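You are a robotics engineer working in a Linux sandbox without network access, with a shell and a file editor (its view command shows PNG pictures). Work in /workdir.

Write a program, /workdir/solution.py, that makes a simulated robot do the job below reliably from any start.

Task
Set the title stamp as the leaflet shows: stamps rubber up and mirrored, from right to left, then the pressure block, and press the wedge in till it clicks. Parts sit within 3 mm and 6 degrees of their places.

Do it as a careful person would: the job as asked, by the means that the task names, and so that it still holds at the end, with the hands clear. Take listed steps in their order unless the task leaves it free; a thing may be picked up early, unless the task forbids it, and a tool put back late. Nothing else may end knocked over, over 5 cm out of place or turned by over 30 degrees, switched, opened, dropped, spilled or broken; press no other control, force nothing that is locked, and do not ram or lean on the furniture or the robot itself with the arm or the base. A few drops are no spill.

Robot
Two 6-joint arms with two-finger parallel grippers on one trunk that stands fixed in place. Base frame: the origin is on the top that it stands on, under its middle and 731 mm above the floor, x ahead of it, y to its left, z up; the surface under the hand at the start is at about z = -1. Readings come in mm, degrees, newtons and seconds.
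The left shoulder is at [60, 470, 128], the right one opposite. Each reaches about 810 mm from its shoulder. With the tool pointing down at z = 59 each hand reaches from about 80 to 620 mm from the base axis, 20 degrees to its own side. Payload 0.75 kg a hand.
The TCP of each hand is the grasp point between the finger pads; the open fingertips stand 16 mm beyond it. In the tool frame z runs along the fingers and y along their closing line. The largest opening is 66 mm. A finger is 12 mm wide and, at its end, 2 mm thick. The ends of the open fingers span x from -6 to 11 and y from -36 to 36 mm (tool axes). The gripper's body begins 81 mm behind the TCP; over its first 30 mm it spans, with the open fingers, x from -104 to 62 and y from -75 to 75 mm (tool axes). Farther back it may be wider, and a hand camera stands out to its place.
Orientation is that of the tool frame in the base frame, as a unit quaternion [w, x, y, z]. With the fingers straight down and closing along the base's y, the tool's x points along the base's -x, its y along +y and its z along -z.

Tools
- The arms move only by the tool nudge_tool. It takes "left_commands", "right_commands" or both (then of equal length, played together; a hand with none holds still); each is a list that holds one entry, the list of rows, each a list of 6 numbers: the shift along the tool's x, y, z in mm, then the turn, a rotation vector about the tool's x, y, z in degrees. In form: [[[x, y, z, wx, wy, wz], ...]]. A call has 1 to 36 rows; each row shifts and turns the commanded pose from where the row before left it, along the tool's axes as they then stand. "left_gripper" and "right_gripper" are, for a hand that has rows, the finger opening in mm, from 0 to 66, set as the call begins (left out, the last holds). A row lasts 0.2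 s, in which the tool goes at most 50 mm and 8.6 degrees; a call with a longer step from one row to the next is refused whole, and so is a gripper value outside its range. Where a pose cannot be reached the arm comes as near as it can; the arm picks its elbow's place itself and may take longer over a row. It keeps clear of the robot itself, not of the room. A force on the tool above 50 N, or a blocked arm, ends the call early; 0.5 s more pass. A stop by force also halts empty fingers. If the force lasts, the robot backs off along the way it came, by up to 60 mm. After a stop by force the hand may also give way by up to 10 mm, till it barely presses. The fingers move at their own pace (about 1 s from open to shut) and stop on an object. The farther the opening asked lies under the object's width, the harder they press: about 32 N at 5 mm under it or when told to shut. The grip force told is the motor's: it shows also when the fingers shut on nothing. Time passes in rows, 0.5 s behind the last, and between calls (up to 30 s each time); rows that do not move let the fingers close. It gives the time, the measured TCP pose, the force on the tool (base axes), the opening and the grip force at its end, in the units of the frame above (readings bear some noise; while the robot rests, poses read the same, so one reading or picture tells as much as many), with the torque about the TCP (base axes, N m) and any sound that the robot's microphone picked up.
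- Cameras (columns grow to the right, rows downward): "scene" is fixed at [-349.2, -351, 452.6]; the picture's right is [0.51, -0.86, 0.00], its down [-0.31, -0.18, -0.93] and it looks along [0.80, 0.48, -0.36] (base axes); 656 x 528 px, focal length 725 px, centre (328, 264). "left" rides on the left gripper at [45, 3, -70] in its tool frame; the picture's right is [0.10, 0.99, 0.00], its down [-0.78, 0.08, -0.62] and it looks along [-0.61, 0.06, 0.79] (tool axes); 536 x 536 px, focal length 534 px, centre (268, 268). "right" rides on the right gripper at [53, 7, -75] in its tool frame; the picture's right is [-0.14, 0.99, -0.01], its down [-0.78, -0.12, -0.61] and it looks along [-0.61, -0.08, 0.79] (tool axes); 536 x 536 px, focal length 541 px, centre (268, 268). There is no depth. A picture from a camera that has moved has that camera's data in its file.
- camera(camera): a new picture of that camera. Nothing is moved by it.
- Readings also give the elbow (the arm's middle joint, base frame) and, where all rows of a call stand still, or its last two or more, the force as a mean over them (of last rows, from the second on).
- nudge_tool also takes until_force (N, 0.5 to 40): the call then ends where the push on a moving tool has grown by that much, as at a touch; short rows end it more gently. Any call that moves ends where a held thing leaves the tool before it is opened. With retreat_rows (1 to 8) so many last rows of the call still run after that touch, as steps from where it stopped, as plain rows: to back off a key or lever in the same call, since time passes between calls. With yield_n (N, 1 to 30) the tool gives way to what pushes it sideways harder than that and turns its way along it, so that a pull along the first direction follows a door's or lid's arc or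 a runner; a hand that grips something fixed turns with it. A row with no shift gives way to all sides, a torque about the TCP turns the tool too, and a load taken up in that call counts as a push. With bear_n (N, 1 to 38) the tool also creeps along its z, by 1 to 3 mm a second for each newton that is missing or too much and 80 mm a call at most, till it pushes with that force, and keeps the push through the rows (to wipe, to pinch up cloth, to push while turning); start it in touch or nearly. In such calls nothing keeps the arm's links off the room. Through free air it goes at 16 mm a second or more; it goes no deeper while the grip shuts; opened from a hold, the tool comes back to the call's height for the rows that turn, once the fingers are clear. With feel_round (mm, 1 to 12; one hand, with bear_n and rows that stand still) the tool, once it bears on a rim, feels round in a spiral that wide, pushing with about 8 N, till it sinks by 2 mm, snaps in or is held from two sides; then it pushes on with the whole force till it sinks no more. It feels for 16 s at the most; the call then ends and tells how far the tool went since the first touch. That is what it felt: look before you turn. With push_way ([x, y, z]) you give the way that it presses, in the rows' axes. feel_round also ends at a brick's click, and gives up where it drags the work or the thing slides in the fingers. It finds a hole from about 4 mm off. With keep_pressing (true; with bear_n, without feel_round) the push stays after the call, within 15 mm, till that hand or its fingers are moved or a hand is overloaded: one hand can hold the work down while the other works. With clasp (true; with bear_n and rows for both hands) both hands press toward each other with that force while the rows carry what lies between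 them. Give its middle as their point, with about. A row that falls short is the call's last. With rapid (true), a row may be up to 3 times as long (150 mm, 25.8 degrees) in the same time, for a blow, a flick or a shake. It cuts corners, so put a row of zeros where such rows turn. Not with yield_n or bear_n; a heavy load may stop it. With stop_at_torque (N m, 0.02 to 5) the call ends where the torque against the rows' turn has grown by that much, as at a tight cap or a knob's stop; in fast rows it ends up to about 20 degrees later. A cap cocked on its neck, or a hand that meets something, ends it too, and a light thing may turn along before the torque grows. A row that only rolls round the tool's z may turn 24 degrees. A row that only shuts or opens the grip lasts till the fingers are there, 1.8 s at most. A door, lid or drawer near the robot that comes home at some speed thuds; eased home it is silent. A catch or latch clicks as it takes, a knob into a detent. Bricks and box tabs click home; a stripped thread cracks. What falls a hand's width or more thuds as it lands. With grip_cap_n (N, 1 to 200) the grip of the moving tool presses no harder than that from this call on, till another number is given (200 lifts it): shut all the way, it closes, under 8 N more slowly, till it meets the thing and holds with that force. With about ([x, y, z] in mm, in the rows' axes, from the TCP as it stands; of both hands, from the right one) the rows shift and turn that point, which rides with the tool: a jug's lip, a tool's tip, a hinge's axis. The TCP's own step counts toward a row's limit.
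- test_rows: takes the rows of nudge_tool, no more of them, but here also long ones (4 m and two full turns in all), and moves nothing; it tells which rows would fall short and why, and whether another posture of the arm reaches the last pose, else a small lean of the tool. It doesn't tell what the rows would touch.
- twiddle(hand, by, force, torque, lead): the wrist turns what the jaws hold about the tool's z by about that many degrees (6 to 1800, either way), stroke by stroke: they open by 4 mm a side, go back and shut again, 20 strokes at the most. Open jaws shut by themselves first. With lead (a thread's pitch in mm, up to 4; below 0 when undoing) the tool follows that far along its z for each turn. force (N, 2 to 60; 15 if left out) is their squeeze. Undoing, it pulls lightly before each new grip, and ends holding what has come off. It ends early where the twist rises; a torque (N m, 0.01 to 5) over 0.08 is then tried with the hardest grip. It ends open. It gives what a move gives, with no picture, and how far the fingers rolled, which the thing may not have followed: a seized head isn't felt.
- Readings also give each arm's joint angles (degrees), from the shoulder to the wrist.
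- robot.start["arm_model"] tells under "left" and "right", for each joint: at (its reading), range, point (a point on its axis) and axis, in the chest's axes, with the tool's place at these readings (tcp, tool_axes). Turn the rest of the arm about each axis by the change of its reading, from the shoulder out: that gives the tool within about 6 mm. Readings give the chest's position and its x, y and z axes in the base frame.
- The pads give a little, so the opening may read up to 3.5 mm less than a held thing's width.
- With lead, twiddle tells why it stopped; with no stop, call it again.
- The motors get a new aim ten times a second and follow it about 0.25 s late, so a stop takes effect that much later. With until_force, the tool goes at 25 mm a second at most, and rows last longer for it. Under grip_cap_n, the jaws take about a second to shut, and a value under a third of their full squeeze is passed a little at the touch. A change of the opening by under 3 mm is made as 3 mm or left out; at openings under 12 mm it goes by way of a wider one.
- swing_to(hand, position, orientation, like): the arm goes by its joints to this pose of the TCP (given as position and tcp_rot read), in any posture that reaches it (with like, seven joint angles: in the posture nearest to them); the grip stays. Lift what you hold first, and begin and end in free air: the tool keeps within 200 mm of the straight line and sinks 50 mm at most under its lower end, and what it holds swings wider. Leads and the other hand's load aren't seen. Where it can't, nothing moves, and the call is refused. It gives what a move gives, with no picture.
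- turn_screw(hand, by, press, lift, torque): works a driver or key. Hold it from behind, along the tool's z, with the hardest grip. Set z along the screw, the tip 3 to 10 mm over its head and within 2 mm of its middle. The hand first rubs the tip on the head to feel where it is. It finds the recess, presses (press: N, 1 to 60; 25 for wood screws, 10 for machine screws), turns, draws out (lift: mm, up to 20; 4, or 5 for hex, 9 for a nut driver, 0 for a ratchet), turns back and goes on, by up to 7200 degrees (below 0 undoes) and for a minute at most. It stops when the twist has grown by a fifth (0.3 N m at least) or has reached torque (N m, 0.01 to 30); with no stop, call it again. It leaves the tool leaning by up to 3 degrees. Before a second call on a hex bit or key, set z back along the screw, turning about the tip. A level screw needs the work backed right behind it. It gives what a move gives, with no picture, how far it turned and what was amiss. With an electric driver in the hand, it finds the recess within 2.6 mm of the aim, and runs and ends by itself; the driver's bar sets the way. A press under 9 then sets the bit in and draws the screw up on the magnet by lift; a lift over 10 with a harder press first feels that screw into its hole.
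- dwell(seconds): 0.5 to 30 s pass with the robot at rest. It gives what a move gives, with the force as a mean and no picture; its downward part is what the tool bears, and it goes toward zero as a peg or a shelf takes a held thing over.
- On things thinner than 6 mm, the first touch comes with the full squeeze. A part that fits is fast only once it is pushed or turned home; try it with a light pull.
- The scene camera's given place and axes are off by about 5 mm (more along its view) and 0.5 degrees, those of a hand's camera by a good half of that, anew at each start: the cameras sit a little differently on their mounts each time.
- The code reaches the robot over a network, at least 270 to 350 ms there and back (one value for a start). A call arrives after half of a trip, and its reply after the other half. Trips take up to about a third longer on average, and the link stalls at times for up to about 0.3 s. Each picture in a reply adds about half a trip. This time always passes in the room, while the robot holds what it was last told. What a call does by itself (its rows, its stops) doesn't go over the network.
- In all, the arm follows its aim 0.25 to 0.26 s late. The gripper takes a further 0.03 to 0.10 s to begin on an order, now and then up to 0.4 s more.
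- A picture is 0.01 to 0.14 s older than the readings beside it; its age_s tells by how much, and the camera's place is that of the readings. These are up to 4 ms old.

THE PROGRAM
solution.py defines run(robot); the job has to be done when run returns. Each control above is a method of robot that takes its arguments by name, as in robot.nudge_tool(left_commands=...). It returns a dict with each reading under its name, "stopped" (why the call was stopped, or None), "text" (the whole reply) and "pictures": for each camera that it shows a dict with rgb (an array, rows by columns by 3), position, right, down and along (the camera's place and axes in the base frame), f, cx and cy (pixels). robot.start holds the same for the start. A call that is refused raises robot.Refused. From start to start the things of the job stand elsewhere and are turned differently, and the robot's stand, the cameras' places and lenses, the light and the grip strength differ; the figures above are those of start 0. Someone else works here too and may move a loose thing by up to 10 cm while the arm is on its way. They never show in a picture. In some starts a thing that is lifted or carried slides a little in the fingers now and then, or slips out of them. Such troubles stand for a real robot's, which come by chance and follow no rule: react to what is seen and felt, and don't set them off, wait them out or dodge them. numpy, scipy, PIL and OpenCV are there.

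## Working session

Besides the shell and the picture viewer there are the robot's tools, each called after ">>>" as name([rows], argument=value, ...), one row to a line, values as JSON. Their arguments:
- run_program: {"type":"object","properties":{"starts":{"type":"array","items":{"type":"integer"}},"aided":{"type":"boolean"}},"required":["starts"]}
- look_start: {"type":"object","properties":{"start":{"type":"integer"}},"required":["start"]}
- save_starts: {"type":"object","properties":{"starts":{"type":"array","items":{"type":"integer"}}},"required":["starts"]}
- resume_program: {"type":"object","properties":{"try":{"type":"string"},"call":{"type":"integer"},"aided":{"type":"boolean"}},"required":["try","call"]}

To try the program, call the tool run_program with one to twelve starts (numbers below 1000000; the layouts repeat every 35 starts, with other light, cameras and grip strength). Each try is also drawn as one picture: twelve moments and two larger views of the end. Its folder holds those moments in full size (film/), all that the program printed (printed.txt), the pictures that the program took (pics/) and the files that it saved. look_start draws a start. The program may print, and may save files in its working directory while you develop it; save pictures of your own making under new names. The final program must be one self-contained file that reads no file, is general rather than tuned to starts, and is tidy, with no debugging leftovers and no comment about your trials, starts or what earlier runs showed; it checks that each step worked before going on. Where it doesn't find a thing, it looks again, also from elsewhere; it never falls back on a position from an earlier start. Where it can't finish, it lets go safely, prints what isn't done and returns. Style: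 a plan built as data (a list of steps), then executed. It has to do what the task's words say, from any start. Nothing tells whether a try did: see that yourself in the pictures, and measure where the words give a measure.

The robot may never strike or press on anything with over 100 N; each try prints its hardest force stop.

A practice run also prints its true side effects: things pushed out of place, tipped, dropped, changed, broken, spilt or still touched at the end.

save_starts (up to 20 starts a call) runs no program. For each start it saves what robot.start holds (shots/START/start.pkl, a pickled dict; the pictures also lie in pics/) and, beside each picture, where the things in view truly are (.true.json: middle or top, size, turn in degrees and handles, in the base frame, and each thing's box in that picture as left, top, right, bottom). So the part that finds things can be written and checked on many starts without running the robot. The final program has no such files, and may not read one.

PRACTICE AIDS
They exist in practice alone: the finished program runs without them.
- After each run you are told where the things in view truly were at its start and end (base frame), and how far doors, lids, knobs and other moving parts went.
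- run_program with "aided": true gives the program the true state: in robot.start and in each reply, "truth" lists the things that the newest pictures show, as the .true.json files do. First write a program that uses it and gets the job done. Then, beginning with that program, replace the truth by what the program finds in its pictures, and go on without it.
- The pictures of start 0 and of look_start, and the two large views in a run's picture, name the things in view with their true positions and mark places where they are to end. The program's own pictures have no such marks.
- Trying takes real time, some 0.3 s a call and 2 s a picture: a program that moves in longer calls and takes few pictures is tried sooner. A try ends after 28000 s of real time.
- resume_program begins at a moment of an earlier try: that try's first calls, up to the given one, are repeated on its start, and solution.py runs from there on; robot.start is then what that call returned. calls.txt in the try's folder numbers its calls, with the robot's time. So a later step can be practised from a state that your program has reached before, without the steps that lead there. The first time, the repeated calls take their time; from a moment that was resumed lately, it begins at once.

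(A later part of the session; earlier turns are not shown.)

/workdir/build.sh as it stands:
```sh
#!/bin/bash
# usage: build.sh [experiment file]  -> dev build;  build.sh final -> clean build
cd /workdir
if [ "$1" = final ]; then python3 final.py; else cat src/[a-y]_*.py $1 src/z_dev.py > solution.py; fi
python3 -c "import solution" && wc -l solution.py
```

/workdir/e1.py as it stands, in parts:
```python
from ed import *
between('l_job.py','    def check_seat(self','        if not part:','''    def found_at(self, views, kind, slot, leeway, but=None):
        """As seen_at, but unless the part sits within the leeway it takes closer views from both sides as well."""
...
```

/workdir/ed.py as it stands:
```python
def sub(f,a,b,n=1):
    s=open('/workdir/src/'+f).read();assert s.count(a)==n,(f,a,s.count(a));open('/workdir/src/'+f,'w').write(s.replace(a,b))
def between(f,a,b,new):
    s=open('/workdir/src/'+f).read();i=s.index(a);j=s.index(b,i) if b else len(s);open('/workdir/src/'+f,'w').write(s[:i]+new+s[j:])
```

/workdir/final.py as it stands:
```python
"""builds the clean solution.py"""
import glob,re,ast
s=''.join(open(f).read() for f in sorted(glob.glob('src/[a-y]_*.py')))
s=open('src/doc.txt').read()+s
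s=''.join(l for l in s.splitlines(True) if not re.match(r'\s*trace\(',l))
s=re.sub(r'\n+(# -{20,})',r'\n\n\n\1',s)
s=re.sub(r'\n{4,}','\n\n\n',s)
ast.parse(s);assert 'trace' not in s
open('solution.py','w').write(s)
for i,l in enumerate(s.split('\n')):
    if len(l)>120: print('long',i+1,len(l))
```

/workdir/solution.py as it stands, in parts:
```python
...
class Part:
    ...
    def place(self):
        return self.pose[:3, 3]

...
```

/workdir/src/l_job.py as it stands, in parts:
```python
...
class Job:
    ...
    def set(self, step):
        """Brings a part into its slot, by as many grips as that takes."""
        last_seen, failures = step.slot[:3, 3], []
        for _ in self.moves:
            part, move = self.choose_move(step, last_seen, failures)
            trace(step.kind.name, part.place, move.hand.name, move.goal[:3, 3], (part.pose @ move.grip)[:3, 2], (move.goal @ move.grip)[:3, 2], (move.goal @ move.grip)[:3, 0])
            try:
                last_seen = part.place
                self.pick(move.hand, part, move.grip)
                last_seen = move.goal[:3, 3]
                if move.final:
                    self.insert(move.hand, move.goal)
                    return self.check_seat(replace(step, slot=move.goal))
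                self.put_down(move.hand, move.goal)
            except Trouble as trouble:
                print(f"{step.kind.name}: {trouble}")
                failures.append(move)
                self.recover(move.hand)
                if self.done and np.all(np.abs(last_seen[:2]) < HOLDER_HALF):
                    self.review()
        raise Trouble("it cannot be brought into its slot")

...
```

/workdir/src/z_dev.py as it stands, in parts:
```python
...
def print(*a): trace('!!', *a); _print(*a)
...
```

>>> run_program(starts=[100001,120016,140021,160037,180053,200069,220085,240101,260117,280133,300149,320165])

```text
start 100001: the program ran to its end; ended at 928 s after 412 calls; force stops 0; side effects: none; picture: runs/043_start100001/film.png
truly, at the start (base frame, mm): letter stamp middle [351.0, 236.0, 25.0], turned 28.0 degrees; letter stamp middle [277.0, -249.0, 25.0], turned -108.0 degrees; letter stamp middle [257.0, 137.0, 25.0], turned -57.0 degrees; letter stamp middle [349.0, -309.0, 25.0], turned -23.0 degrees; letter stamp middle [353.0, 318.0, 25.0], turned 173.0 degrees; heart stamp middle [233.0, -209.0, 25.0], turned -128.0 degrees; letter stamp middle [353.0, 201.0, 25.0], turned 126.0 degrees; letter stamp middle [210.0, -269.0, 25.0], turned 10.0 degrees; star stamp middle [385.0, 45.0, 25.0], turned 176.0 degrees; letter stamp middle [317.0, -195.0, 25.0], turned -27.0 degrees; letter stamp middle [281.0, 264.0, 25.0], turned -37.0 degrees; pressure block middle [448.0, 20.0, 23.0], turned 105.0 degrees; locking wedge middle [452.0, -169.0, 15.0], turned 24.0 degrees; stamp holder middle [305.0, 18.0, 21.0], turned -89.0 degrees; setting board middle [335.0, 19.0, 6.0], turned -89.0 degrees; spare peg middle [354.0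, -221.0, 25.0], turned -102.0 degrees
truly, at the end (base frame, mm): letter stamp middle [304.0, 78.0, 35.0], turned -89.0 degrees; letter stamp middle [307.0, -66.0, 35.0], turned -89.0 degrees; letter stamp middle [307.0, -48.0, 35.0], turned -89.0 degrees; letter stamp middle [306.0, -30.0, 35.0], turned -89.0 degrees; letter stamp middle [306.0, -12.0, 35.0], turned 91.0 degrees; heart stamp middle [305.0, 6.0, 35.0], turned -89.0 degrees; letter stamp middle [305.0, 24.0, 35.0], turned 91.0 degrees; letter stamp middle [304.0, 42.0, 35.0], turned -89.0 degrees; star stamp middle [304.0, 60.0, 35.0], turned -89.0 degrees; letter stamp middle [307.0, -84.0, 35.0], turned -89.0 degrees; letter stamp middle [303.0, 96.0, 35.0], turned -89.0 degrees; pressure block middle [303.0, 112.0, 33.0], turned 91.0 degrees; locking wedge middle [303.0, 125.0, 37.0], turned 92.0 degrees; spare peg middle [275.0, 318.0, 25.0], turned -97.0 degrees; pink baby t-shirt middle [346.0, -527.0, 15.0], its own corners (two of the hem, then the upper outer ends) [[393.0, -554.0, -6.0], [334.0, -585.0, -6.0], [298.0, -557.0, -7.0], [423.0, -459.0, -7.0]], the middle of its top edge [317.0, -535.0, 22.0], 28% lying open; spare peg middle [354.0, -221.0, 25.0], turned -102.0 degrees
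The title is set and the wedge has clicked.

start 120016: the program ran to its end; ended at 891 s after 401 calls; force stops 0; side effects: none; picture: runs/043_start120016/film.png
truly, at the start (base frame, mm): letter stamp middle [435.0, 331.0, 23.0], turned -143.0 degrees; letter stamp middle [189.0, -192.0, 23.0], turned 52.0 degrees; letter stamp middle [306.0, 233.0, 23.0], turned -53.0 degrees; letter stamp middle [322.0, -263.0, 23.0], turned -98.0 degrees; letter stamp middle [377.0, 410.0, 23.0], turned 18.0 degrees; heart stamp middle [170.0, -91.0, 23.0], turned -28.0 degrees; letter stamp middle [411.0, 237.0, 23.0], turned 49.0 degrees; letter stamp middle [198.0, -225.0, 23.0], turned -66.0 degrees; star stamp middle [451.0, 70.0, 23.0], turned 130.0 degrees; letter stamp middle [298.0, -91.0, 23.0], turned 174.0 degrees; letter stamp middle [316.0, 292.0, 23.0], turned 166.0 degrees; pressure block middle [456.0, 24.0, 22.0], turned 130.0 degrees; locking wedge middle [413.0, -14.0, 14.0], turned 178.0 degrees; spare peg middle [315.0, -189.0, 23.0], turned -110.0 degrees; stamp holder middle [301.0, 55.0, 20.0], turned -97.0 degrees; setting board middle [331.0, 51.0, 4.0], turned -97.0 degrees
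truly, at the end (base frame, mm): letter stamp middle [309.0, 113.0, 33.0], turned -97.0 degrees; letter stamp middle [291.0, -29.0, 33.0], turned 83.0 degrees; letter stamp middle [293.0, -12.0, 33.0], turned 83.0 degrees; letter stamp middle [295.0, 6.0, 33.0], turned -97.0 degrees; letter stamp middle [298.0, 24.0, 33.0], turned 83.0 degrees; heart stamp middle [300.0, 42.0, 33.0], turned -97.0 degrees; letter stamp middle [302.0, 60.0, 33.0], turned 83.0 degrees; letter stamp middle [304.0, 78.0, 33.0], turned -97.0 degrees; star stamp middle [307.0, 95.0, 33.0], turned -97.0 degrees; letter stamp middle [288.0, -47.0, 33.0], turned -97.0 degrees; letter stamp middle [311.0, 131.0, 33.0], turned -97.0 degrees; pressure block middle [314.0, 147.0, 32.0], turned 83.0 degrees; locking wedge middle [315.0, 160.0, 35.0], turned 82.0 degrees; spare peg middle [315.0, 355.0, 23.0], turned -105.0 degrees; pink baby t-shirt middle [263.0, -491.0, 13.0], its own corners (two of the hem, then the upper outer ends) [[306.0, -524.0, -8.0], [243.0, -546.0, -8.0], [212.0, -513.0, -8.0], [349.0, -434.0, -8.0]], the middle of its top edge [233.0, -494.0, 21.0], 28% lying open; spare peg middle [315.0, -189.0, 23.0], turned -110.0 degrees
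The title is set and the wedge has clicked.

start 140021: the program ran to its end; ended at 1132 s after 494 calls; force stops 0; side effects: none; picture: runs/043_start140021/film.png
truly, at the start (base frame, mm): letter stamp middle [429.0, 329.0, 29.0], turned -124.0 degrees; letter stamp middle [189.0, -171.0, 29.0], turned -153.0 degrees; letter stamp middle [244.0, 255.0, 29.0], turned -88.0 degrees; letter stamp middle [319.0, -212.0, 29.0], turned -98.0 degrees; letter stamp middle [423.0, 405.0, 29.0], turned 176.0 degrees; heart stamp middle [224.0, -86.0, 29.0], turned -58.0 degrees; letter stamp middle [388.0, 183.0, 29.0], turned 31.0 degrees; letter stamp middle [194.0, -264.0, 29.0], turned -48.0 degrees; star stamp middle [429.0, 106.0, 29.0], turned -168.0 degrees; letter stamp middle [357.0, -112.0, 29.0], turned -139.0 degrees; letter stamp middle [263.0, 339.0, 29.0], turned -104.0 degrees; pressure block middle [413.0, 29.0, 27.0], turned 130.0 degrees; locking wedge middle [450.0, -8.0, 19.0], turned 176.0 degrees; spare peg middle [340.0, -152.0, 29.0], turned -110.0 degrees; stamp holder middle [326.0, 92.0, 25.0], turned -97.0 degrees; setting board middle [356.0, 88.0, 10.0], turned -97.0 degrees
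truly, at the end (base frame, mm): letter stamp middle [334.0, 151.0, 39.0], turned -98.0 degrees; letter stamp middle [327.0, 97.0, 39.0], turned -98.0 degrees; letter stamp middle [318.0, 26.0, 39.0], turned -98.0 degrees; letter stamp middle [320.0, 44.0, 39.0], turned -98.0 degrees; letter stamp middle [322.0, 62.0, 39.0], turned 82.0 degrees; heart stamp middle [325.0, 79.0, 39.0], turned -98.0 degrees; letter stamp middle [315.0, 8.0, 39.0], turned 82.0 degrees; letter stamp middle [329.0, 115.0, 39.0], turned -98.0 degrees; star stamp middle [332.0, 133.0, 39.0], turned -98.0 degrees; letter stamp middle [312.0, -10.0, 39.0], turned -98.0 degrees; letter stamp middle [337.0, 169.0, 39.0], turned -98.0 degrees; pressure block middle [339.0, 185.0, 37.0], turned 82.0 degrees; locking wedge middle [341.0, 197.0, 40.0], turned 82.0 degrees; spare peg middle [340.0, 393.0, 29.0], turned -105.0 degrees; pink baby t-shirt middle [287.0, -453.0, 19.0], its own corners (two of the hem, then the upper outer ends) [[331.0, -486.0, -2.0], [267.0, -509.0, -2.0], [236.0, -476.0, -3.0], [374.0, -397.0, -3.0]], the middle of its top edge [257.0, -457.0, 26.0], 28% lying open; spare peg middle [340.0, -152.0, 29.0], turned -110.0 degrees
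The title is set and the wedge has clicked.

start 160037: the program ran to its end; ended at 997 s after 426 calls; force stops 0; side effects: none; picture: runs/043_start160037/film.png
truly, at the start (base frame, mm): letter stamp middle [241.0, 192.0, 25.0], turned 68.0 degrees; letter stamp middle [294.0, -312.0, 25.0], turned 166.0 degrees; letter stamp middle [121.0, 145.0, 25.0], turned 2.0 degrees; letter stamp middle [375.0, -357.0, 25.0], turned 63.0 degrees; letter stamp middle [189.0, 328.0, 25.0], turned -82.0 degrees; heart stamp middle [216.0, -205.0, 25.0], turned -148.0 degrees; letter stamp middle [275.0, 172.0, 25.0], turned -166.0 degrees; letter stamp middle [310.0, -370.0, 25.0], turned 44.0 degrees; star stamp middle [338.0, 56.0, 25.0], turned -156.0 degrees; letter stamp middle [327.0, -171.0, 25.0], turned 7.0 degrees; letter stamp middle [105.0, 185.0, 25.0], turned 18.0 degrees; pressure block middle [351.0, -54.0, 23.0], turned -37.0 degrees; locking wedge middle [417.0, -105.0, 15.0], turned -61.0 degrees; stamp holder middle [246.0, -39.0, 21.0], turned -78.0 degrees; spare peg middle [341.0, -264.0, 25.0], turned -91.0 degrees; setting board middle [276.0, -33.0, 6.0], turned -78.0 degrees
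truly, at the end (base frame, mm): letter stamp middle [234.0, 19.0, 35.0], turned -78.0 degrees; letter stamp middle [264.0, -122.0, 35.0], turned -78.0 degrees; letter stamp middle [261.0, -105.0, 35.0], turned 102.0 degrees; letter stamp middle [257.0, -87.0, 35.0], turned -78.0 degrees; letter stamp middle [253.0, -69.0, 35.0], turned 102.0 degrees; heart stamp middle [249.0, -52.0, 35.0], turned -78.0 degrees; letter stamp middle [246.0, -34.0, 35.0], turned -78.0 degrees; letter stamp middle [242.0, -17.0, 35.0], turned -78.0 degrees; star stamp middle [238.0, 1.0, 35.0], turned -78.0 degrees; letter stamp middle [268.0, -140.0, 35.0], turned -78.0 degrees; letter stamp middle [231.0, 36.0, 35.0], turned -78.0 degrees; pressure block middle [227.0, 52.0, 33.0], turned -78.0 degrees; locking wedge middle [224.0, 64.0, 37.0], turned -78.0 degrees; spare peg middle [341.0, -264.0, 25.0], turned -91.0 degrees; spare peg middle [158.0, 249.0, 25.0], turned -86.0 degrees; pink baby t-shirt middle [393.0, -566.0, 15.0], its own corners (two of the hem, then the upper outer ends) [[446.0, -582.0, -6.0], [393.0, -625.0, -6.0], [353.0, -604.0, -7.0], [456.0, -484.0, -7.0]], the middle of its top edge [367.0, -579.0, 22.0], 28% lying open
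The title is set and the wedge has clicked.

start 180053: the program ran to its end; ended at 998 s after 433 calls; force stops 0; side effects: none; picture: runs/043_start180053/film.png
truly, at the start (base frame, mm): letter stamp middle [266.0, 223.0, 23.0], turned -10.0 degrees; letter stamp middle [272.0, -293.0, 23.0], turned 68.0 degrees; letter stamp middle [245.0, 116.0, 23.0], turned 144.0 degrees; letter stamp middle [379.0, -308.0, 23.0], turned -88.0 degrees; letter stamp middle [225.0, 329.0, 23.0], turned -79.0 degrees; heart stamp middle [193.0, -193.0, 23.0], turned -153.0 degrees; letter stamp middle [294.0, 160.0, 23.0], turned 4.0 degrees; letter stamp middle [232.0, -344.0, 23.0], turned 177.0 degrees; star stamp middle [342.0, 104.0, 23.0], turned -58.0 degrees; letter stamp middle [378.0, -178.0, 23.0], turned 68.0 degrees; letter stamp middle [194.0, 196.0, 23.0], turned -132.0 degrees; pressure block middle [409.0, -15.0, 21.0], turned 160.0 degrees; locking wedge middle [384.0, -82.0, 13.0], turned -157.0 degrees; stamp holder middle [265.0, -28.0, 19.0], turned -78.0 degrees; setting board middle [295.0, -21.0, 4.0], turned -78.0 degrees; title stamp leaflet middle [558.0, 35.0, 123.0], turned -78.0 degrees
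truly, at the end (base frame, mm): letter stamp middle [253.0, 30.0, 33.0], turned -78.0 degrees; letter stamp middle [283.0, -111.0, 33.0], turned 102.0 degrees; letter stamp middle [279.0, -93.0, 33.0], turned 102.0 degrees; letter stamp middle [275.0, -76.0, 33.0], turned -78.0 degrees; letter stamp middle [272.0, -58.0, 33.0], turned 102.0 degrees; heart stamp middle [268.0, -41.0, 33.0], turned -78.0 degrees; letter stamp middle [264.0, -23.0, 33.0], turned -78.0 degrees; letter stamp middle [260.0, -5.0, 33.0], turned -78.0 degrees; star stamp middle [257.0, 12.0, 33.0], turned -78.0 degrees; letter stamp middle [286.0, -129.0, 33.0], turned -78.0 degrees; letter stamp middle [249.0, 47.0, 33.0], turned -78.0 degrees; pressure block middle [245.0, 63.0, 31.0], turned -78.0 degrees; locking wedge middle [243.0, 76.0, 34.0], turned 102.0 degrees; spare peg middle [178.0, 260.0, 23.0], turned -86.0 degrees; spare peg middle [360.0, -253.0, 23.0], turned -91.0 degrees; pink baby t-shirt middle [411.0, -555.0, 13.0], its own corners (two of the hem, then the upper outer ends) [[463.0, -571.0, -8.0], [411.0, -614.0, -8.0], [370.0, -593.0, -9.0], [474.0, -473.0, -9.0]], the middle of its top edge [384.0, -568.0, 20.0], 28% lying open
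The title is set and the wedge has clicked.

start 200069: the program ran to its end; ended at 896 s after 392 calls; force stops 0; side effects: none; picture: runs/043_start200069/film.png
truly, at the start (base frame, mm): letter stamp middle [315.0, 263.0, 24.0], turned -176.0 degrees; letter stamp middle [257.0, -228.0, 24.0], turned 116.0 degrees; letter stamp middle [218.0, 174.0, 24.0], turned 18.0 degrees; letter stamp middle [332.0, -350.0, 24.0], turned 36.0 degrees; letter stamp middle [335.0, 313.0, 24.0], turned -51.0 degrees; heart stamp middle [241.0, -187.0, 24.0], turned 8.0 degrees; letter stamp middle [321.0, 200.0, 24.0], turned 31.0 degrees; letter stamp middle [254.0, -350.0, 24.0], turned -87.0 degrees; star stamp middle [359.0, 108.0, 24.0], turned -99.0 degrees; letter stamp middle [282.0, -191.0, 24.0], turned 176.0 degrees; letter stamp middle [218.0, 255.0, 24.0], turned 40.0 degrees; pressure block middle [426.0, 26.0, 22.0], turned 151.0 degrees; locking wedge middle [403.0, -47.0, 14.0], turned -112.0 degrees; spare peg middle [318.0, -234.0, 24.0], turned -104.0 degrees; stamp holder middle [276.0, 6.0, 20.0], turned -91.0 degrees; setting board middle [306.0, 6.0, 5.0], turned -91.0 degrees
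truly, at the end (base frame, mm): letter stamp middle [277.0, 65.0, 34.0], turned -91.0 degrees; letter stamp middle [275.0, -79.0, 34.0], turned 89.0 degrees; letter stamp middle [275.0, -61.0, 34.0], turned 89.0 degrees; letter stamp middle [275.0, -43.0, 34.0], turned -91.0 degrees; letter stamp middle [276.0, -25.0, 34.0], turned -91.0 degrees; heart stamp middle [276.0, -7.0, 34.0], turned -91.0 degrees; letter stamp middle [276.0, 11.0, 34.0], turned 89.0 degrees; letter stamp middle [276.0, 29.0, 34.0], turned -91.0 degrees; star stamp middle [277.0, 47.0, 34.0], turned -91.0 degrees; letter stamp middle [274.0, -97.0, 34.0], turned -91.0 degrees; letter stamp middle [277.0, 83.0, 34.0], turned -91.0 degrees; pressure block middle [278.0, 99.0, 32.0], turned 89.0 degrees; locking wedge middle [277.0, 112.0, 35.0], turned 89.0 degrees; spare peg middle [254.0, 306.0, 24.0], turned -99.0 degrees; pink baby t-shirt middle [302.0, -540.0, 14.0], its own corners (two of the hem, then the upper outer ends) [[349.0, -568.0, -7.0], [288.0, -597.0, -7.0], [254.0, -569.0, -8.0], [381.0, -474.0, -8.0]], the middle of its top edge [273.0, -547.0, 21.0], 28% lying open; spare peg middle [318.0, -234.0, 24.0], turned -104.0 degrees
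The title is set and the wedge has clicked.

start 220085: the program ran to its end; ended at 973 s after 419 calls; force stops 0; side effects: none; picture: runs/043_start220085/film.png
truly, at the start (base frame, mm): letter stamp middle [216.0, 228.0, 24.0], turned -174.0 degrees; letter stamp middle [198.0, -260.0, 24.0], turned -171.0 degrees; letter stamp middle [145.0, 92.0, 24.0], turned -72.0 degrees; letter stamp middle [353.0, -355.0, 24.0], turned 85.0 degrees; letter stamp middle [170.0, 277.0, 24.0], turned -119.0 degrees; heart stamp middle [190.0, -155.0, 24.0], turned 91.0 degrees; letter stamp middle [250.0, 159.0, 24.0], turned -162.0 degrees; letter stamp middle [255.0, -277.0, 24.0], turned -77.0 degrees; star stamp middle [347.0, 37.0, 24.0], turned 54.0 degrees; letter stamp middle [302.0, -192.0, 24.0], turned -165.0 degrees; letter stamp middle [151.0, 221.0, 24.0], turned 131.0 degrees; pressure block middle [398.0, 10.0, 22.0], turned 51.0 degrees; locking wedge middle [388.0, -47.0, 14.0], turned 134.0 degrees; spare peg middle [314.0, -232.0, 24.0], turned -91.0 degrees; title stamp leaflet middle [514.0, 64.0, 124.0], turned -78.0 degrees; stamp holder middle [220.0, -6.0, 20.0], turned -78.0 degrees
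truly, at the end (base frame, mm): letter stamp middle [208.0, 52.0, 34.0], turned -78.0 degrees; letter stamp middle [238.0, -90.0, 34.0], turned -78.0 degrees; letter stamp middle [234.0, -72.0, 34.0], turned 102.0 degrees; letter stamp middle [230.0, -54.0, 34.0], turned -78.0 degrees; letter stamp middle [227.0, -37.0, 34.0], turned -78.0 degrees; heart stamp middle [223.0, -19.0, 34.0], turned -78.0 degrees; letter stamp middle [219.0, -1.0, 34.0], turned 102.0 degrees; letter stamp middle [215.0, 16.0, 34.0], turned -78.0 degrees; star stamp middle [212.0, 34.0, 34.0], turned -78.0 degrees; letter stamp middle [241.0, -107.0, 34.0], turned -78.0 degrees; letter stamp middle [204.0, 69.0, 34.0], turned -78.0 degrees; pressure block middle [201.0, 85.0, 32.0], turned 102.0 degrees; locking wedge middle [198.0, 97.0, 36.0], turned 102.0 degrees; spare peg middle [133.0, 282.0, 24.0], turned -86.0 degrees; spare peg middle [314.0, -232.0, 24.0], turned -91.0 degrees; pink baby t-shirt middle [364.0, -534.0, 14.0], its own corners (two of the hem, then the upper outer ends) [[416.0, -550.0, -7.0], [364.0, -593.0, -7.0], [324.0, -572.0, -8.0], [427.0, -452.0, -8.0]], the middle of its top edge [337.0, -547.0, 21.0], 28% lying open
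The title is set and the wedge has clicked.

start 240101: the program ran to its end; ended at 910 s after 405 calls; force stops 0; side effects: none; picture: runs/043_start240101/film.png
truly, at the start (base frame, mm): letter stamp middle [435.0, 331.0, 23.0], turned -143.0 degrees; letter stamp middle [189.0, -192.0, 23.0], turned 52.0 degrees; letter stamp middle [306.0, 233.0, 23.0], turned -53.0 degrees; letter stamp middle [322.0, -263.0, 23.0], turned -98.0 degrees; letter stamp middle [377.0, 410.0, 23.0], turned 18.0 degrees; heart stamp middle [170.0, -91.0, 23.0], turned -28.0 degrees; letter stamp middle [411.0, 237.0, 23.0], turned 49.0 degrees; letter stamp middle [198.0, -225.0, 23.0], turned -66.0 degrees; star stamp middle [451.0, 70.0, 23.0], turned 130.0 degrees; letter stamp middle [298.0, -91.0, 23.0], turned 174.0 degrees; letter stamp middle [316.0, 292.0, 23.0], turned 166.0 degrees; pressure block middle [456.0, 24.0, 22.0], turned 130.0 degrees; locking wedge middle [413.0, -14.0, 14.0], turned 178.0 degrees; spare peg middle [315.0, -189.0, 23.0], turned -110.0 degrees; stamp holder middle [301.0, 55.0, 20.0], turned -97.0 degrees; setting board middle [331.0, 51.0, 4.0], turned -97.0 degrees
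truly, at the end (base frame, mm): letter stamp middle [310.0, 113.0, 33.0], turned -97.0 degrees; letter stamp middle [291.0, -30.0, 33.0], turned 83.0 degrees; letter stamp middle [293.0, -12.0, 33.0], turned 83.0 degrees; letter stamp middle [295.0, 6.0, 33.0], turned -97.0 degrees; letter stamp middle [298.0, 24.0, 33.0], turned 83.0 degrees; heart stamp middle [300.0, 42.0, 33.0], turned -97.0 degrees; letter stamp middle [303.0, 60.0, 33.0], turned 83.0 degrees; letter stamp middle [304.0, 77.0, 33.0], turned -97.0 degrees; star stamp middle [307.0, 95.0, 33.0], turned -97.0 degrees; letter stamp middle [288.0, -48.0, 33.0], turned -97.0 degrees; letter stamp middle [312.0, 131.0, 33.0], turned -97.0 degrees; pressure block middle [314.0, 147.0, 32.0], turned 83.0 degrees; locking wedge middle [315.0, 160.0, 35.0], turned 83.0 degrees; spare peg middle [315.0, 355.0, 23.0], turned -105.0 degrees; pink baby t-shirt middle [263.0, -491.0, 13.0], its own corners (two of the hem, then the upper outer ends) [[306.0, -524.0, -8.0], [243.0, -546.0, -8.0], [212.0, -513.0, -8.0], [349.0, -434.0, -8.0]], the middle of its top edge [233.0, -494.0, 21.0], 28% lying open; spare peg middle [315.0, -189.0, 23.0], turned -110.0 degrees
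M: it is no longer where it was
The title is set and the wedge has clicked.

start 260117: the program ran to its end; ended at 943 s after 429 calls; force stops 0; side effects: none; picture: runs/043_start260117/film.png
truly, at the start (base frame, mm): letter stamp middle [419.0, 286.0, 31.0], turned -99.0 degrees; letter stamp middle [270.0, -193.0, 31.0], turned -108.0 degrees; letter stamp middle [292.0, 184.0, 31.0], turned -154.0 degrees; letter stamp middle [377.0, -270.0, 31.0], turned -179.0 degrees; letter stamp middle [407.0, 386.0, 31.0], turned 19.0 degrees; heart stamp middle [321.0, -62.0, 31.0], turned 33.0 degrees; letter stamp middle [401.0, 222.0, 31.0], turned -89.0 degrees; letter stamp middle [204.0, -190.0, 31.0], turned 90.0 degrees; star stamp middle [434.0, 143.0, 31.0], turned -17.0 degrees; letter stamp middle [387.0, -71.0, 31.0], turned -31.0 degrees; letter stamp middle [330.0, 341.0, 31.0], turned 156.0 degrees; pressure block middle [462.0, 119.0, 29.0], turned -75.0 degrees; locking wedge middle [443.0, -17.0, 21.0], turned -7.0 degrees; spare peg middle [362.0, -161.0, 31.0], turned -108.0 degrees; stamp holder middle [336.0, 82.0, 27.0], turned -95.0 degrees; setting board middle [366.0, 79.0, 12.0], turned -95.0 degrees
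truly, at the end (base frame, mm): letter stamp middle [342.0, 140.0, 41.0], turned -95.0 degrees; letter stamp middle [329.0, -3.0, 41.0], turned -95.0 degrees; letter stamp middle [331.0, 15.0, 41.0], turned -95.0 degrees; letter stamp middle [332.0, 33.0, 41.0], turned -95.0 degrees; letter stamp middle [334.0, 51.0, 41.0], turned -95.0 degrees; heart stamp middle [335.0, 69.0, 41.0], turned -95.0 degrees; letter stamp middle [337.0, 87.0, 41.0], turned -95.0 degrees; letter stamp middle [339.0, 105.0, 41.0], turned -95.0 degrees; star stamp middle [340.0, 122.0, 41.0], turned -95.0 degrees; letter stamp middle [328.0, -21.0, 41.0], turned -95.0 degrees; letter stamp middle [343.0, 158.0, 41.0], turned -94.0 degrees; pressure block middle [345.0, 175.0, 39.0], turned -94.0 degrees; locking wedge middle [345.0, 187.0, 42.0], turned 85.0 degrees; spare peg middle [335.0, 383.0, 31.0], turned -103.0 degrees; pink baby t-shirt middle [325.0, -465.0, 20.0], its own corners (two of the hem, then the upper outer ends) [[370.0, -496.0, 0.0], [307.0, -521.0, 0.0], [275.0, -490.0, -1.0], [408.0, -405.0, -1.0]], the middle of its top edge [295.0, -470.0, 28.0], 28% lying open; spare peg middle [362.0, -161.0, 31.0], turned -108.0 degrees
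F: it is no longer where it was
The title is set and the wedge has clicked.

start 280133: the program ran to its end; ended at 1043 s after 466 calls; force stops 0; side effects: none; picture: runs/043_start280133/film.png
truly, at the start (base frame, mm): letter stamp middle [376.0, 270.0, 27.0], turned -154.0 degrees; letter stamp middle [223.0, -205.0, 27.0], turned -34.0 degrees; letter stamp middle [277.0, 208.0, 27.0], turned 52.0 degrees; letter stamp middle [325.0, -263.0, 27.0], turned 36.0 degrees; letter stamp middle [389.0, 346.0, 27.0], turned 14.0 degrees; heart stamp middle [241.0, -83.0, 27.0], turned 47.0 degrees; letter stamp middle [375.0, 158.0, 27.0], turned 142.0 degrees; letter stamp middle [226.0, -245.0, 27.0], turned -163.0 degrees; star stamp middle [412.0, 99.0, 27.0], turned -26.0 degrees; letter stamp middle [300.0, -121.0, 27.0], turned -74.0 degrees; letter stamp middle [278.0, 298.0, 27.0], turned -177.0 degrees; pressure block middle [424.0, 46.0, 26.0], turned -41.0 degrees; locking wedge middle [460.0, -4.0, 18.0], turned 96.0 degrees; spare peg middle [322.0, -201.0, 27.0], turned -110.0 degrees; stamp holder middle [305.0, 43.0, 24.0], turned -97.0 degrees; setting board middle [334.0, 39.0, 8.0], turned -97.0 degrees
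truly, at the end (base frame, mm): letter stamp middle [312.0, 102.0, 37.0], turned -97.0 degrees; letter stamp middle [296.0, -41.0, 37.0], turned -97.0 degrees; letter stamp middle [298.0, -23.0, 37.0], turned -97.0 degrees; letter stamp middle [300.0, -6.0, 37.0], turned -96.0 degrees; letter stamp middle [302.0, 12.0, 37.0], turned -96.0 degrees; heart stamp middle [304.0, 30.0, 37.0], turned -97.0 degrees; letter stamp middle [306.0, 48.0, 37.0], turned 83.0 degrees; letter stamp middle [308.0, 66.0, 37.0], turned -97.0 degrees; star stamp middle [310.0, 84.0, 37.0], turned -97.0 degrees; letter stamp middle [293.0, -59.0, 37.0], turned -97.0 degrees; letter stamp middle [314.0, 120.0, 37.0], turned -97.0 degrees; pressure block middle [316.0, 136.0, 36.0], turned -97.0 degrees; locking wedge middle [317.0, 148.0, 39.0], turned 83.0 degrees; spare peg middle [314.0, 344.0, 27.0], turned -105.0 degrees; pink baby t-shirt middle [273.0, -503.0, 17.0], its own corners (two of the hem, then the upper outer ends) [[317.0, -535.0, -4.0], [254.0, -559.0, -4.0], [223.0, -526.0, -4.0], [359.0, -446.0, -4.0]], the middle of its top edge [244.0, -507.0, 25.0], 28% lying open; spare peg middle [322.0, -201.0, 27.0], turned -110.0 degrees
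F: a place is beyond the right arm's reach
The title is set and the wedge has clicked.

start 300149: the program ran to its end; ended at 889 s after 388 calls; force stops 0; side effects: none; picture: runs/043_start300149/film.png
truly, at the start (base frame, mm): letter stamp middle [303.0, 208.0, 30.0], turned -43.0 degrees; letter stamp middle [225.0, -294.0, 30.0], turned -60.0 degrees; letter stamp middle [255.0, 193.0, 30.0], turned 36.0 degrees; letter stamp middle [346.0, -385.0, 30.0], turned 67.0 degrees; letter stamp middle [319.0, 305.0, 30.0], turned 96.0 degrees; heart stamp middle [305.0, -161.0, 30.0], turned -180.0 degrees; letter stamp middle [329.0, 115.0, 30.0], turned -111.0 degrees; letter stamp middle [251.0, -379.0, 30.0], turned 45.0 degrees; star stamp middle [390.0, 65.0, 30.0], turned 129.0 degrees; letter stamp middle [373.0, -169.0, 30.0], turned 106.0 degrees; letter stamp middle [206.0, 233.0, 30.0], turned 97.0 degrees; pressure block middle [388.0, 20.0, 28.0], turned 116.0 degrees; locking wedge middle [398.0, -62.0, 20.0], turned -117.0 degrees; spare peg middle [358.0, -252.0, 30.0], turned -98.0 degrees; stamp holder middle [291.0, -17.0, 26.0], turned -85.0 degrees; setting board middle [321.0, -15.0, 11.0], turned -85.0 degrees
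truly, at the end (base frame, mm): letter stamp middle [286.0, 41.0, 40.0], turned -85.0 degrees; letter stamp middle [298.0, -102.0, 40.0], turned -85.0 degrees; letter stamp middle [298.0, -84.0, 40.0], turned -85.0 degrees; letter stamp middle [295.0, -66.0, 40.0], turned -85.0 degrees; letter stamp middle [294.0, -48.0, 40.0], turned -85.0 degrees; heart stamp middle [292.0, -30.0, 40.0], turned -85.0 degrees; letter stamp middle [291.0, -12.0, 40.0], turned -85.0 degrees; letter stamp middle [289.0, 6.0, 40.0], turned -85.0 degrees; star stamp middle [288.0, 23.0, 40.0], turned -85.0 degrees; letter stamp middle [300.0, -120.0, 40.0], turned -85.0 degrees; letter stamp middle [284.0, 59.0, 40.0], turned -85.0 degrees; pressure block middle [283.0, 75.0, 38.0], turned 95.0 degrees; locking wedge middle [281.0, 88.0, 41.0], turned 96.0 degrees; spare peg middle [238.0, 279.0, 30.0], turned -93.0 degrees; spare peg middle [358.0, -252.0, 30.0], turned -98.0 degrees; pink baby t-shirt middle [373.0, -558.0, 19.0], its own corners (two of the hem, then the upper outer ends) [[423.0, -581.0, -1.0], [366.0, -616.0, -1.0], [328.0, -591.0, -2.0], [445.0, -484.0, -2.0]], the middle of its top edge [345.0, -568.0, 27.0], 28% lying open
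The title is set and the wedge has clicked.

start 320165: the program ran to its end; ended at 982 s after 422 calls; force stops 0; side effects: none; picture: runs/043_start320165/film.png
truly, at the start (base frame, mm): letter stamp middle [290.0, 235.0, 26.0], turned 11.0 degrees; letter stamp middle [335.0, -280.0, 26.0], turned -151.0 degrees; letter stamp middle [222.0, 97.0, 26.0], turned 30.0 degrees; letter stamp middle [397.0, -329.0, 26.0], turned -159.0 degrees; letter stamp middle [233.0, 309.0, 26.0], turned -104.0 degrees; heart stamp middle [264.0, -249.0, 26.0], turned -178.0 degrees; letter stamp middle [330.0, 144.0, 26.0], turned -43.0 degrees; letter stamp middle [289.0, -313.0, 26.0], turned -152.0 degrees; star stamp middle [465.0, 76.0, 26.0], turned 176.0 degrees; letter stamp middle [385.0, -132.0, 26.0], turned 86.0 degrees; letter stamp middle [186.0, 208.0, 26.0], turned 151.0 degrees; pressure block middle [456.0, -9.0, 24.0], turned -112.0 degrees; locking wedge middle [476.0, -109.0, 16.0], turned -161.0 degrees; spare peg middle [398.0, -266.0, 26.0], turned -92.0 degrees; stamp holder middle [308.0, -39.0, 22.0], turned -79.0 degrees; setting board middle [338.0, -33.0, 7.0], turned -79.0 degrees
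truly, at the end (base frame, mm): letter stamp middle [297.0, 20.0, 36.0], turned -79.0 degrees; letter stamp middle [324.0, -122.0, 36.0], turned -79.0 degrees; letter stamp middle [321.0, -104.0, 36.0], turned -79.0 degrees; letter stamp middle [318.0, -86.0, 36.0], turned -79.0 degrees; letter stamp middle [314.0, -69.0, 36.0], turned 101.0 degrees; heart stamp middle [311.0, -51.0, 36.0], turned -79.0 degrees; letter stamp middle [308.0, -33.0, 36.0], turned -79.0 degrees; letter stamp middle [304.0, -16.0, 36.0], turned -79.0 degrees; star stamp middle [301.0, 2.0, 36.0], turned -79.0 degrees; letter stamp middle [328.0, -139.0, 36.0], turned -79.0 degrees; letter stamp middle [294.0, 37.0, 36.0], turned -79.0 degrees; pressure block middle [291.0, 53.0, 34.0], turned -79.0 degrees; locking wedge middle [288.0, 66.0, 37.0], turned 101.0 degrees; spare peg middle [226.0, 250.0, 26.0], turned -87.0 degrees; spare peg middle [398.0, -266.0, 26.0], turned -92.0 degrees; pink baby t-shirt middle [444.0, -569.0, 15.0], its own corners (two of the hem, then the upper outer ends) [[496.0, -587.0, -5.0], [442.0, -628.0, -5.0], [403.0, -607.0, -6.0], [508.0, -488.0, -6.0]], the middle of its top edge [417.0, -582.0, 23.0], 28% lying open
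The title is set and the wedge has clicked.
```

```bash
cd /workdir && python - <<'E'
from ed import *
sub('l_job.py','''        """Brings a part into its slot, by as many grips as that takes."""
        last_seen, failures = step.slot[:3, 3], []
''','''        """Brings a part into its slot, by as many grips as that takes; of like parts the rightmost goes first."""
        places = [part.place for part in self.room.loose if part.kind is step.kind]
        last_seen, failures = max(places, key=lambda place: place[0], default=step.slot[:3, 3]), []
''')
E
./build.sh final; cp solution.py final_v3.py; python -c "print([35*(11000+431*i)+k for i,k in enumerate((14,15,21,27,3,7,10,22,33,34,0,30))])"
```

```text
1779 solution.py
[385014, 400100, 415191, 430282, 445343, 460432, 475520, 490617, 505713, 520799, 535850, 550965]
```

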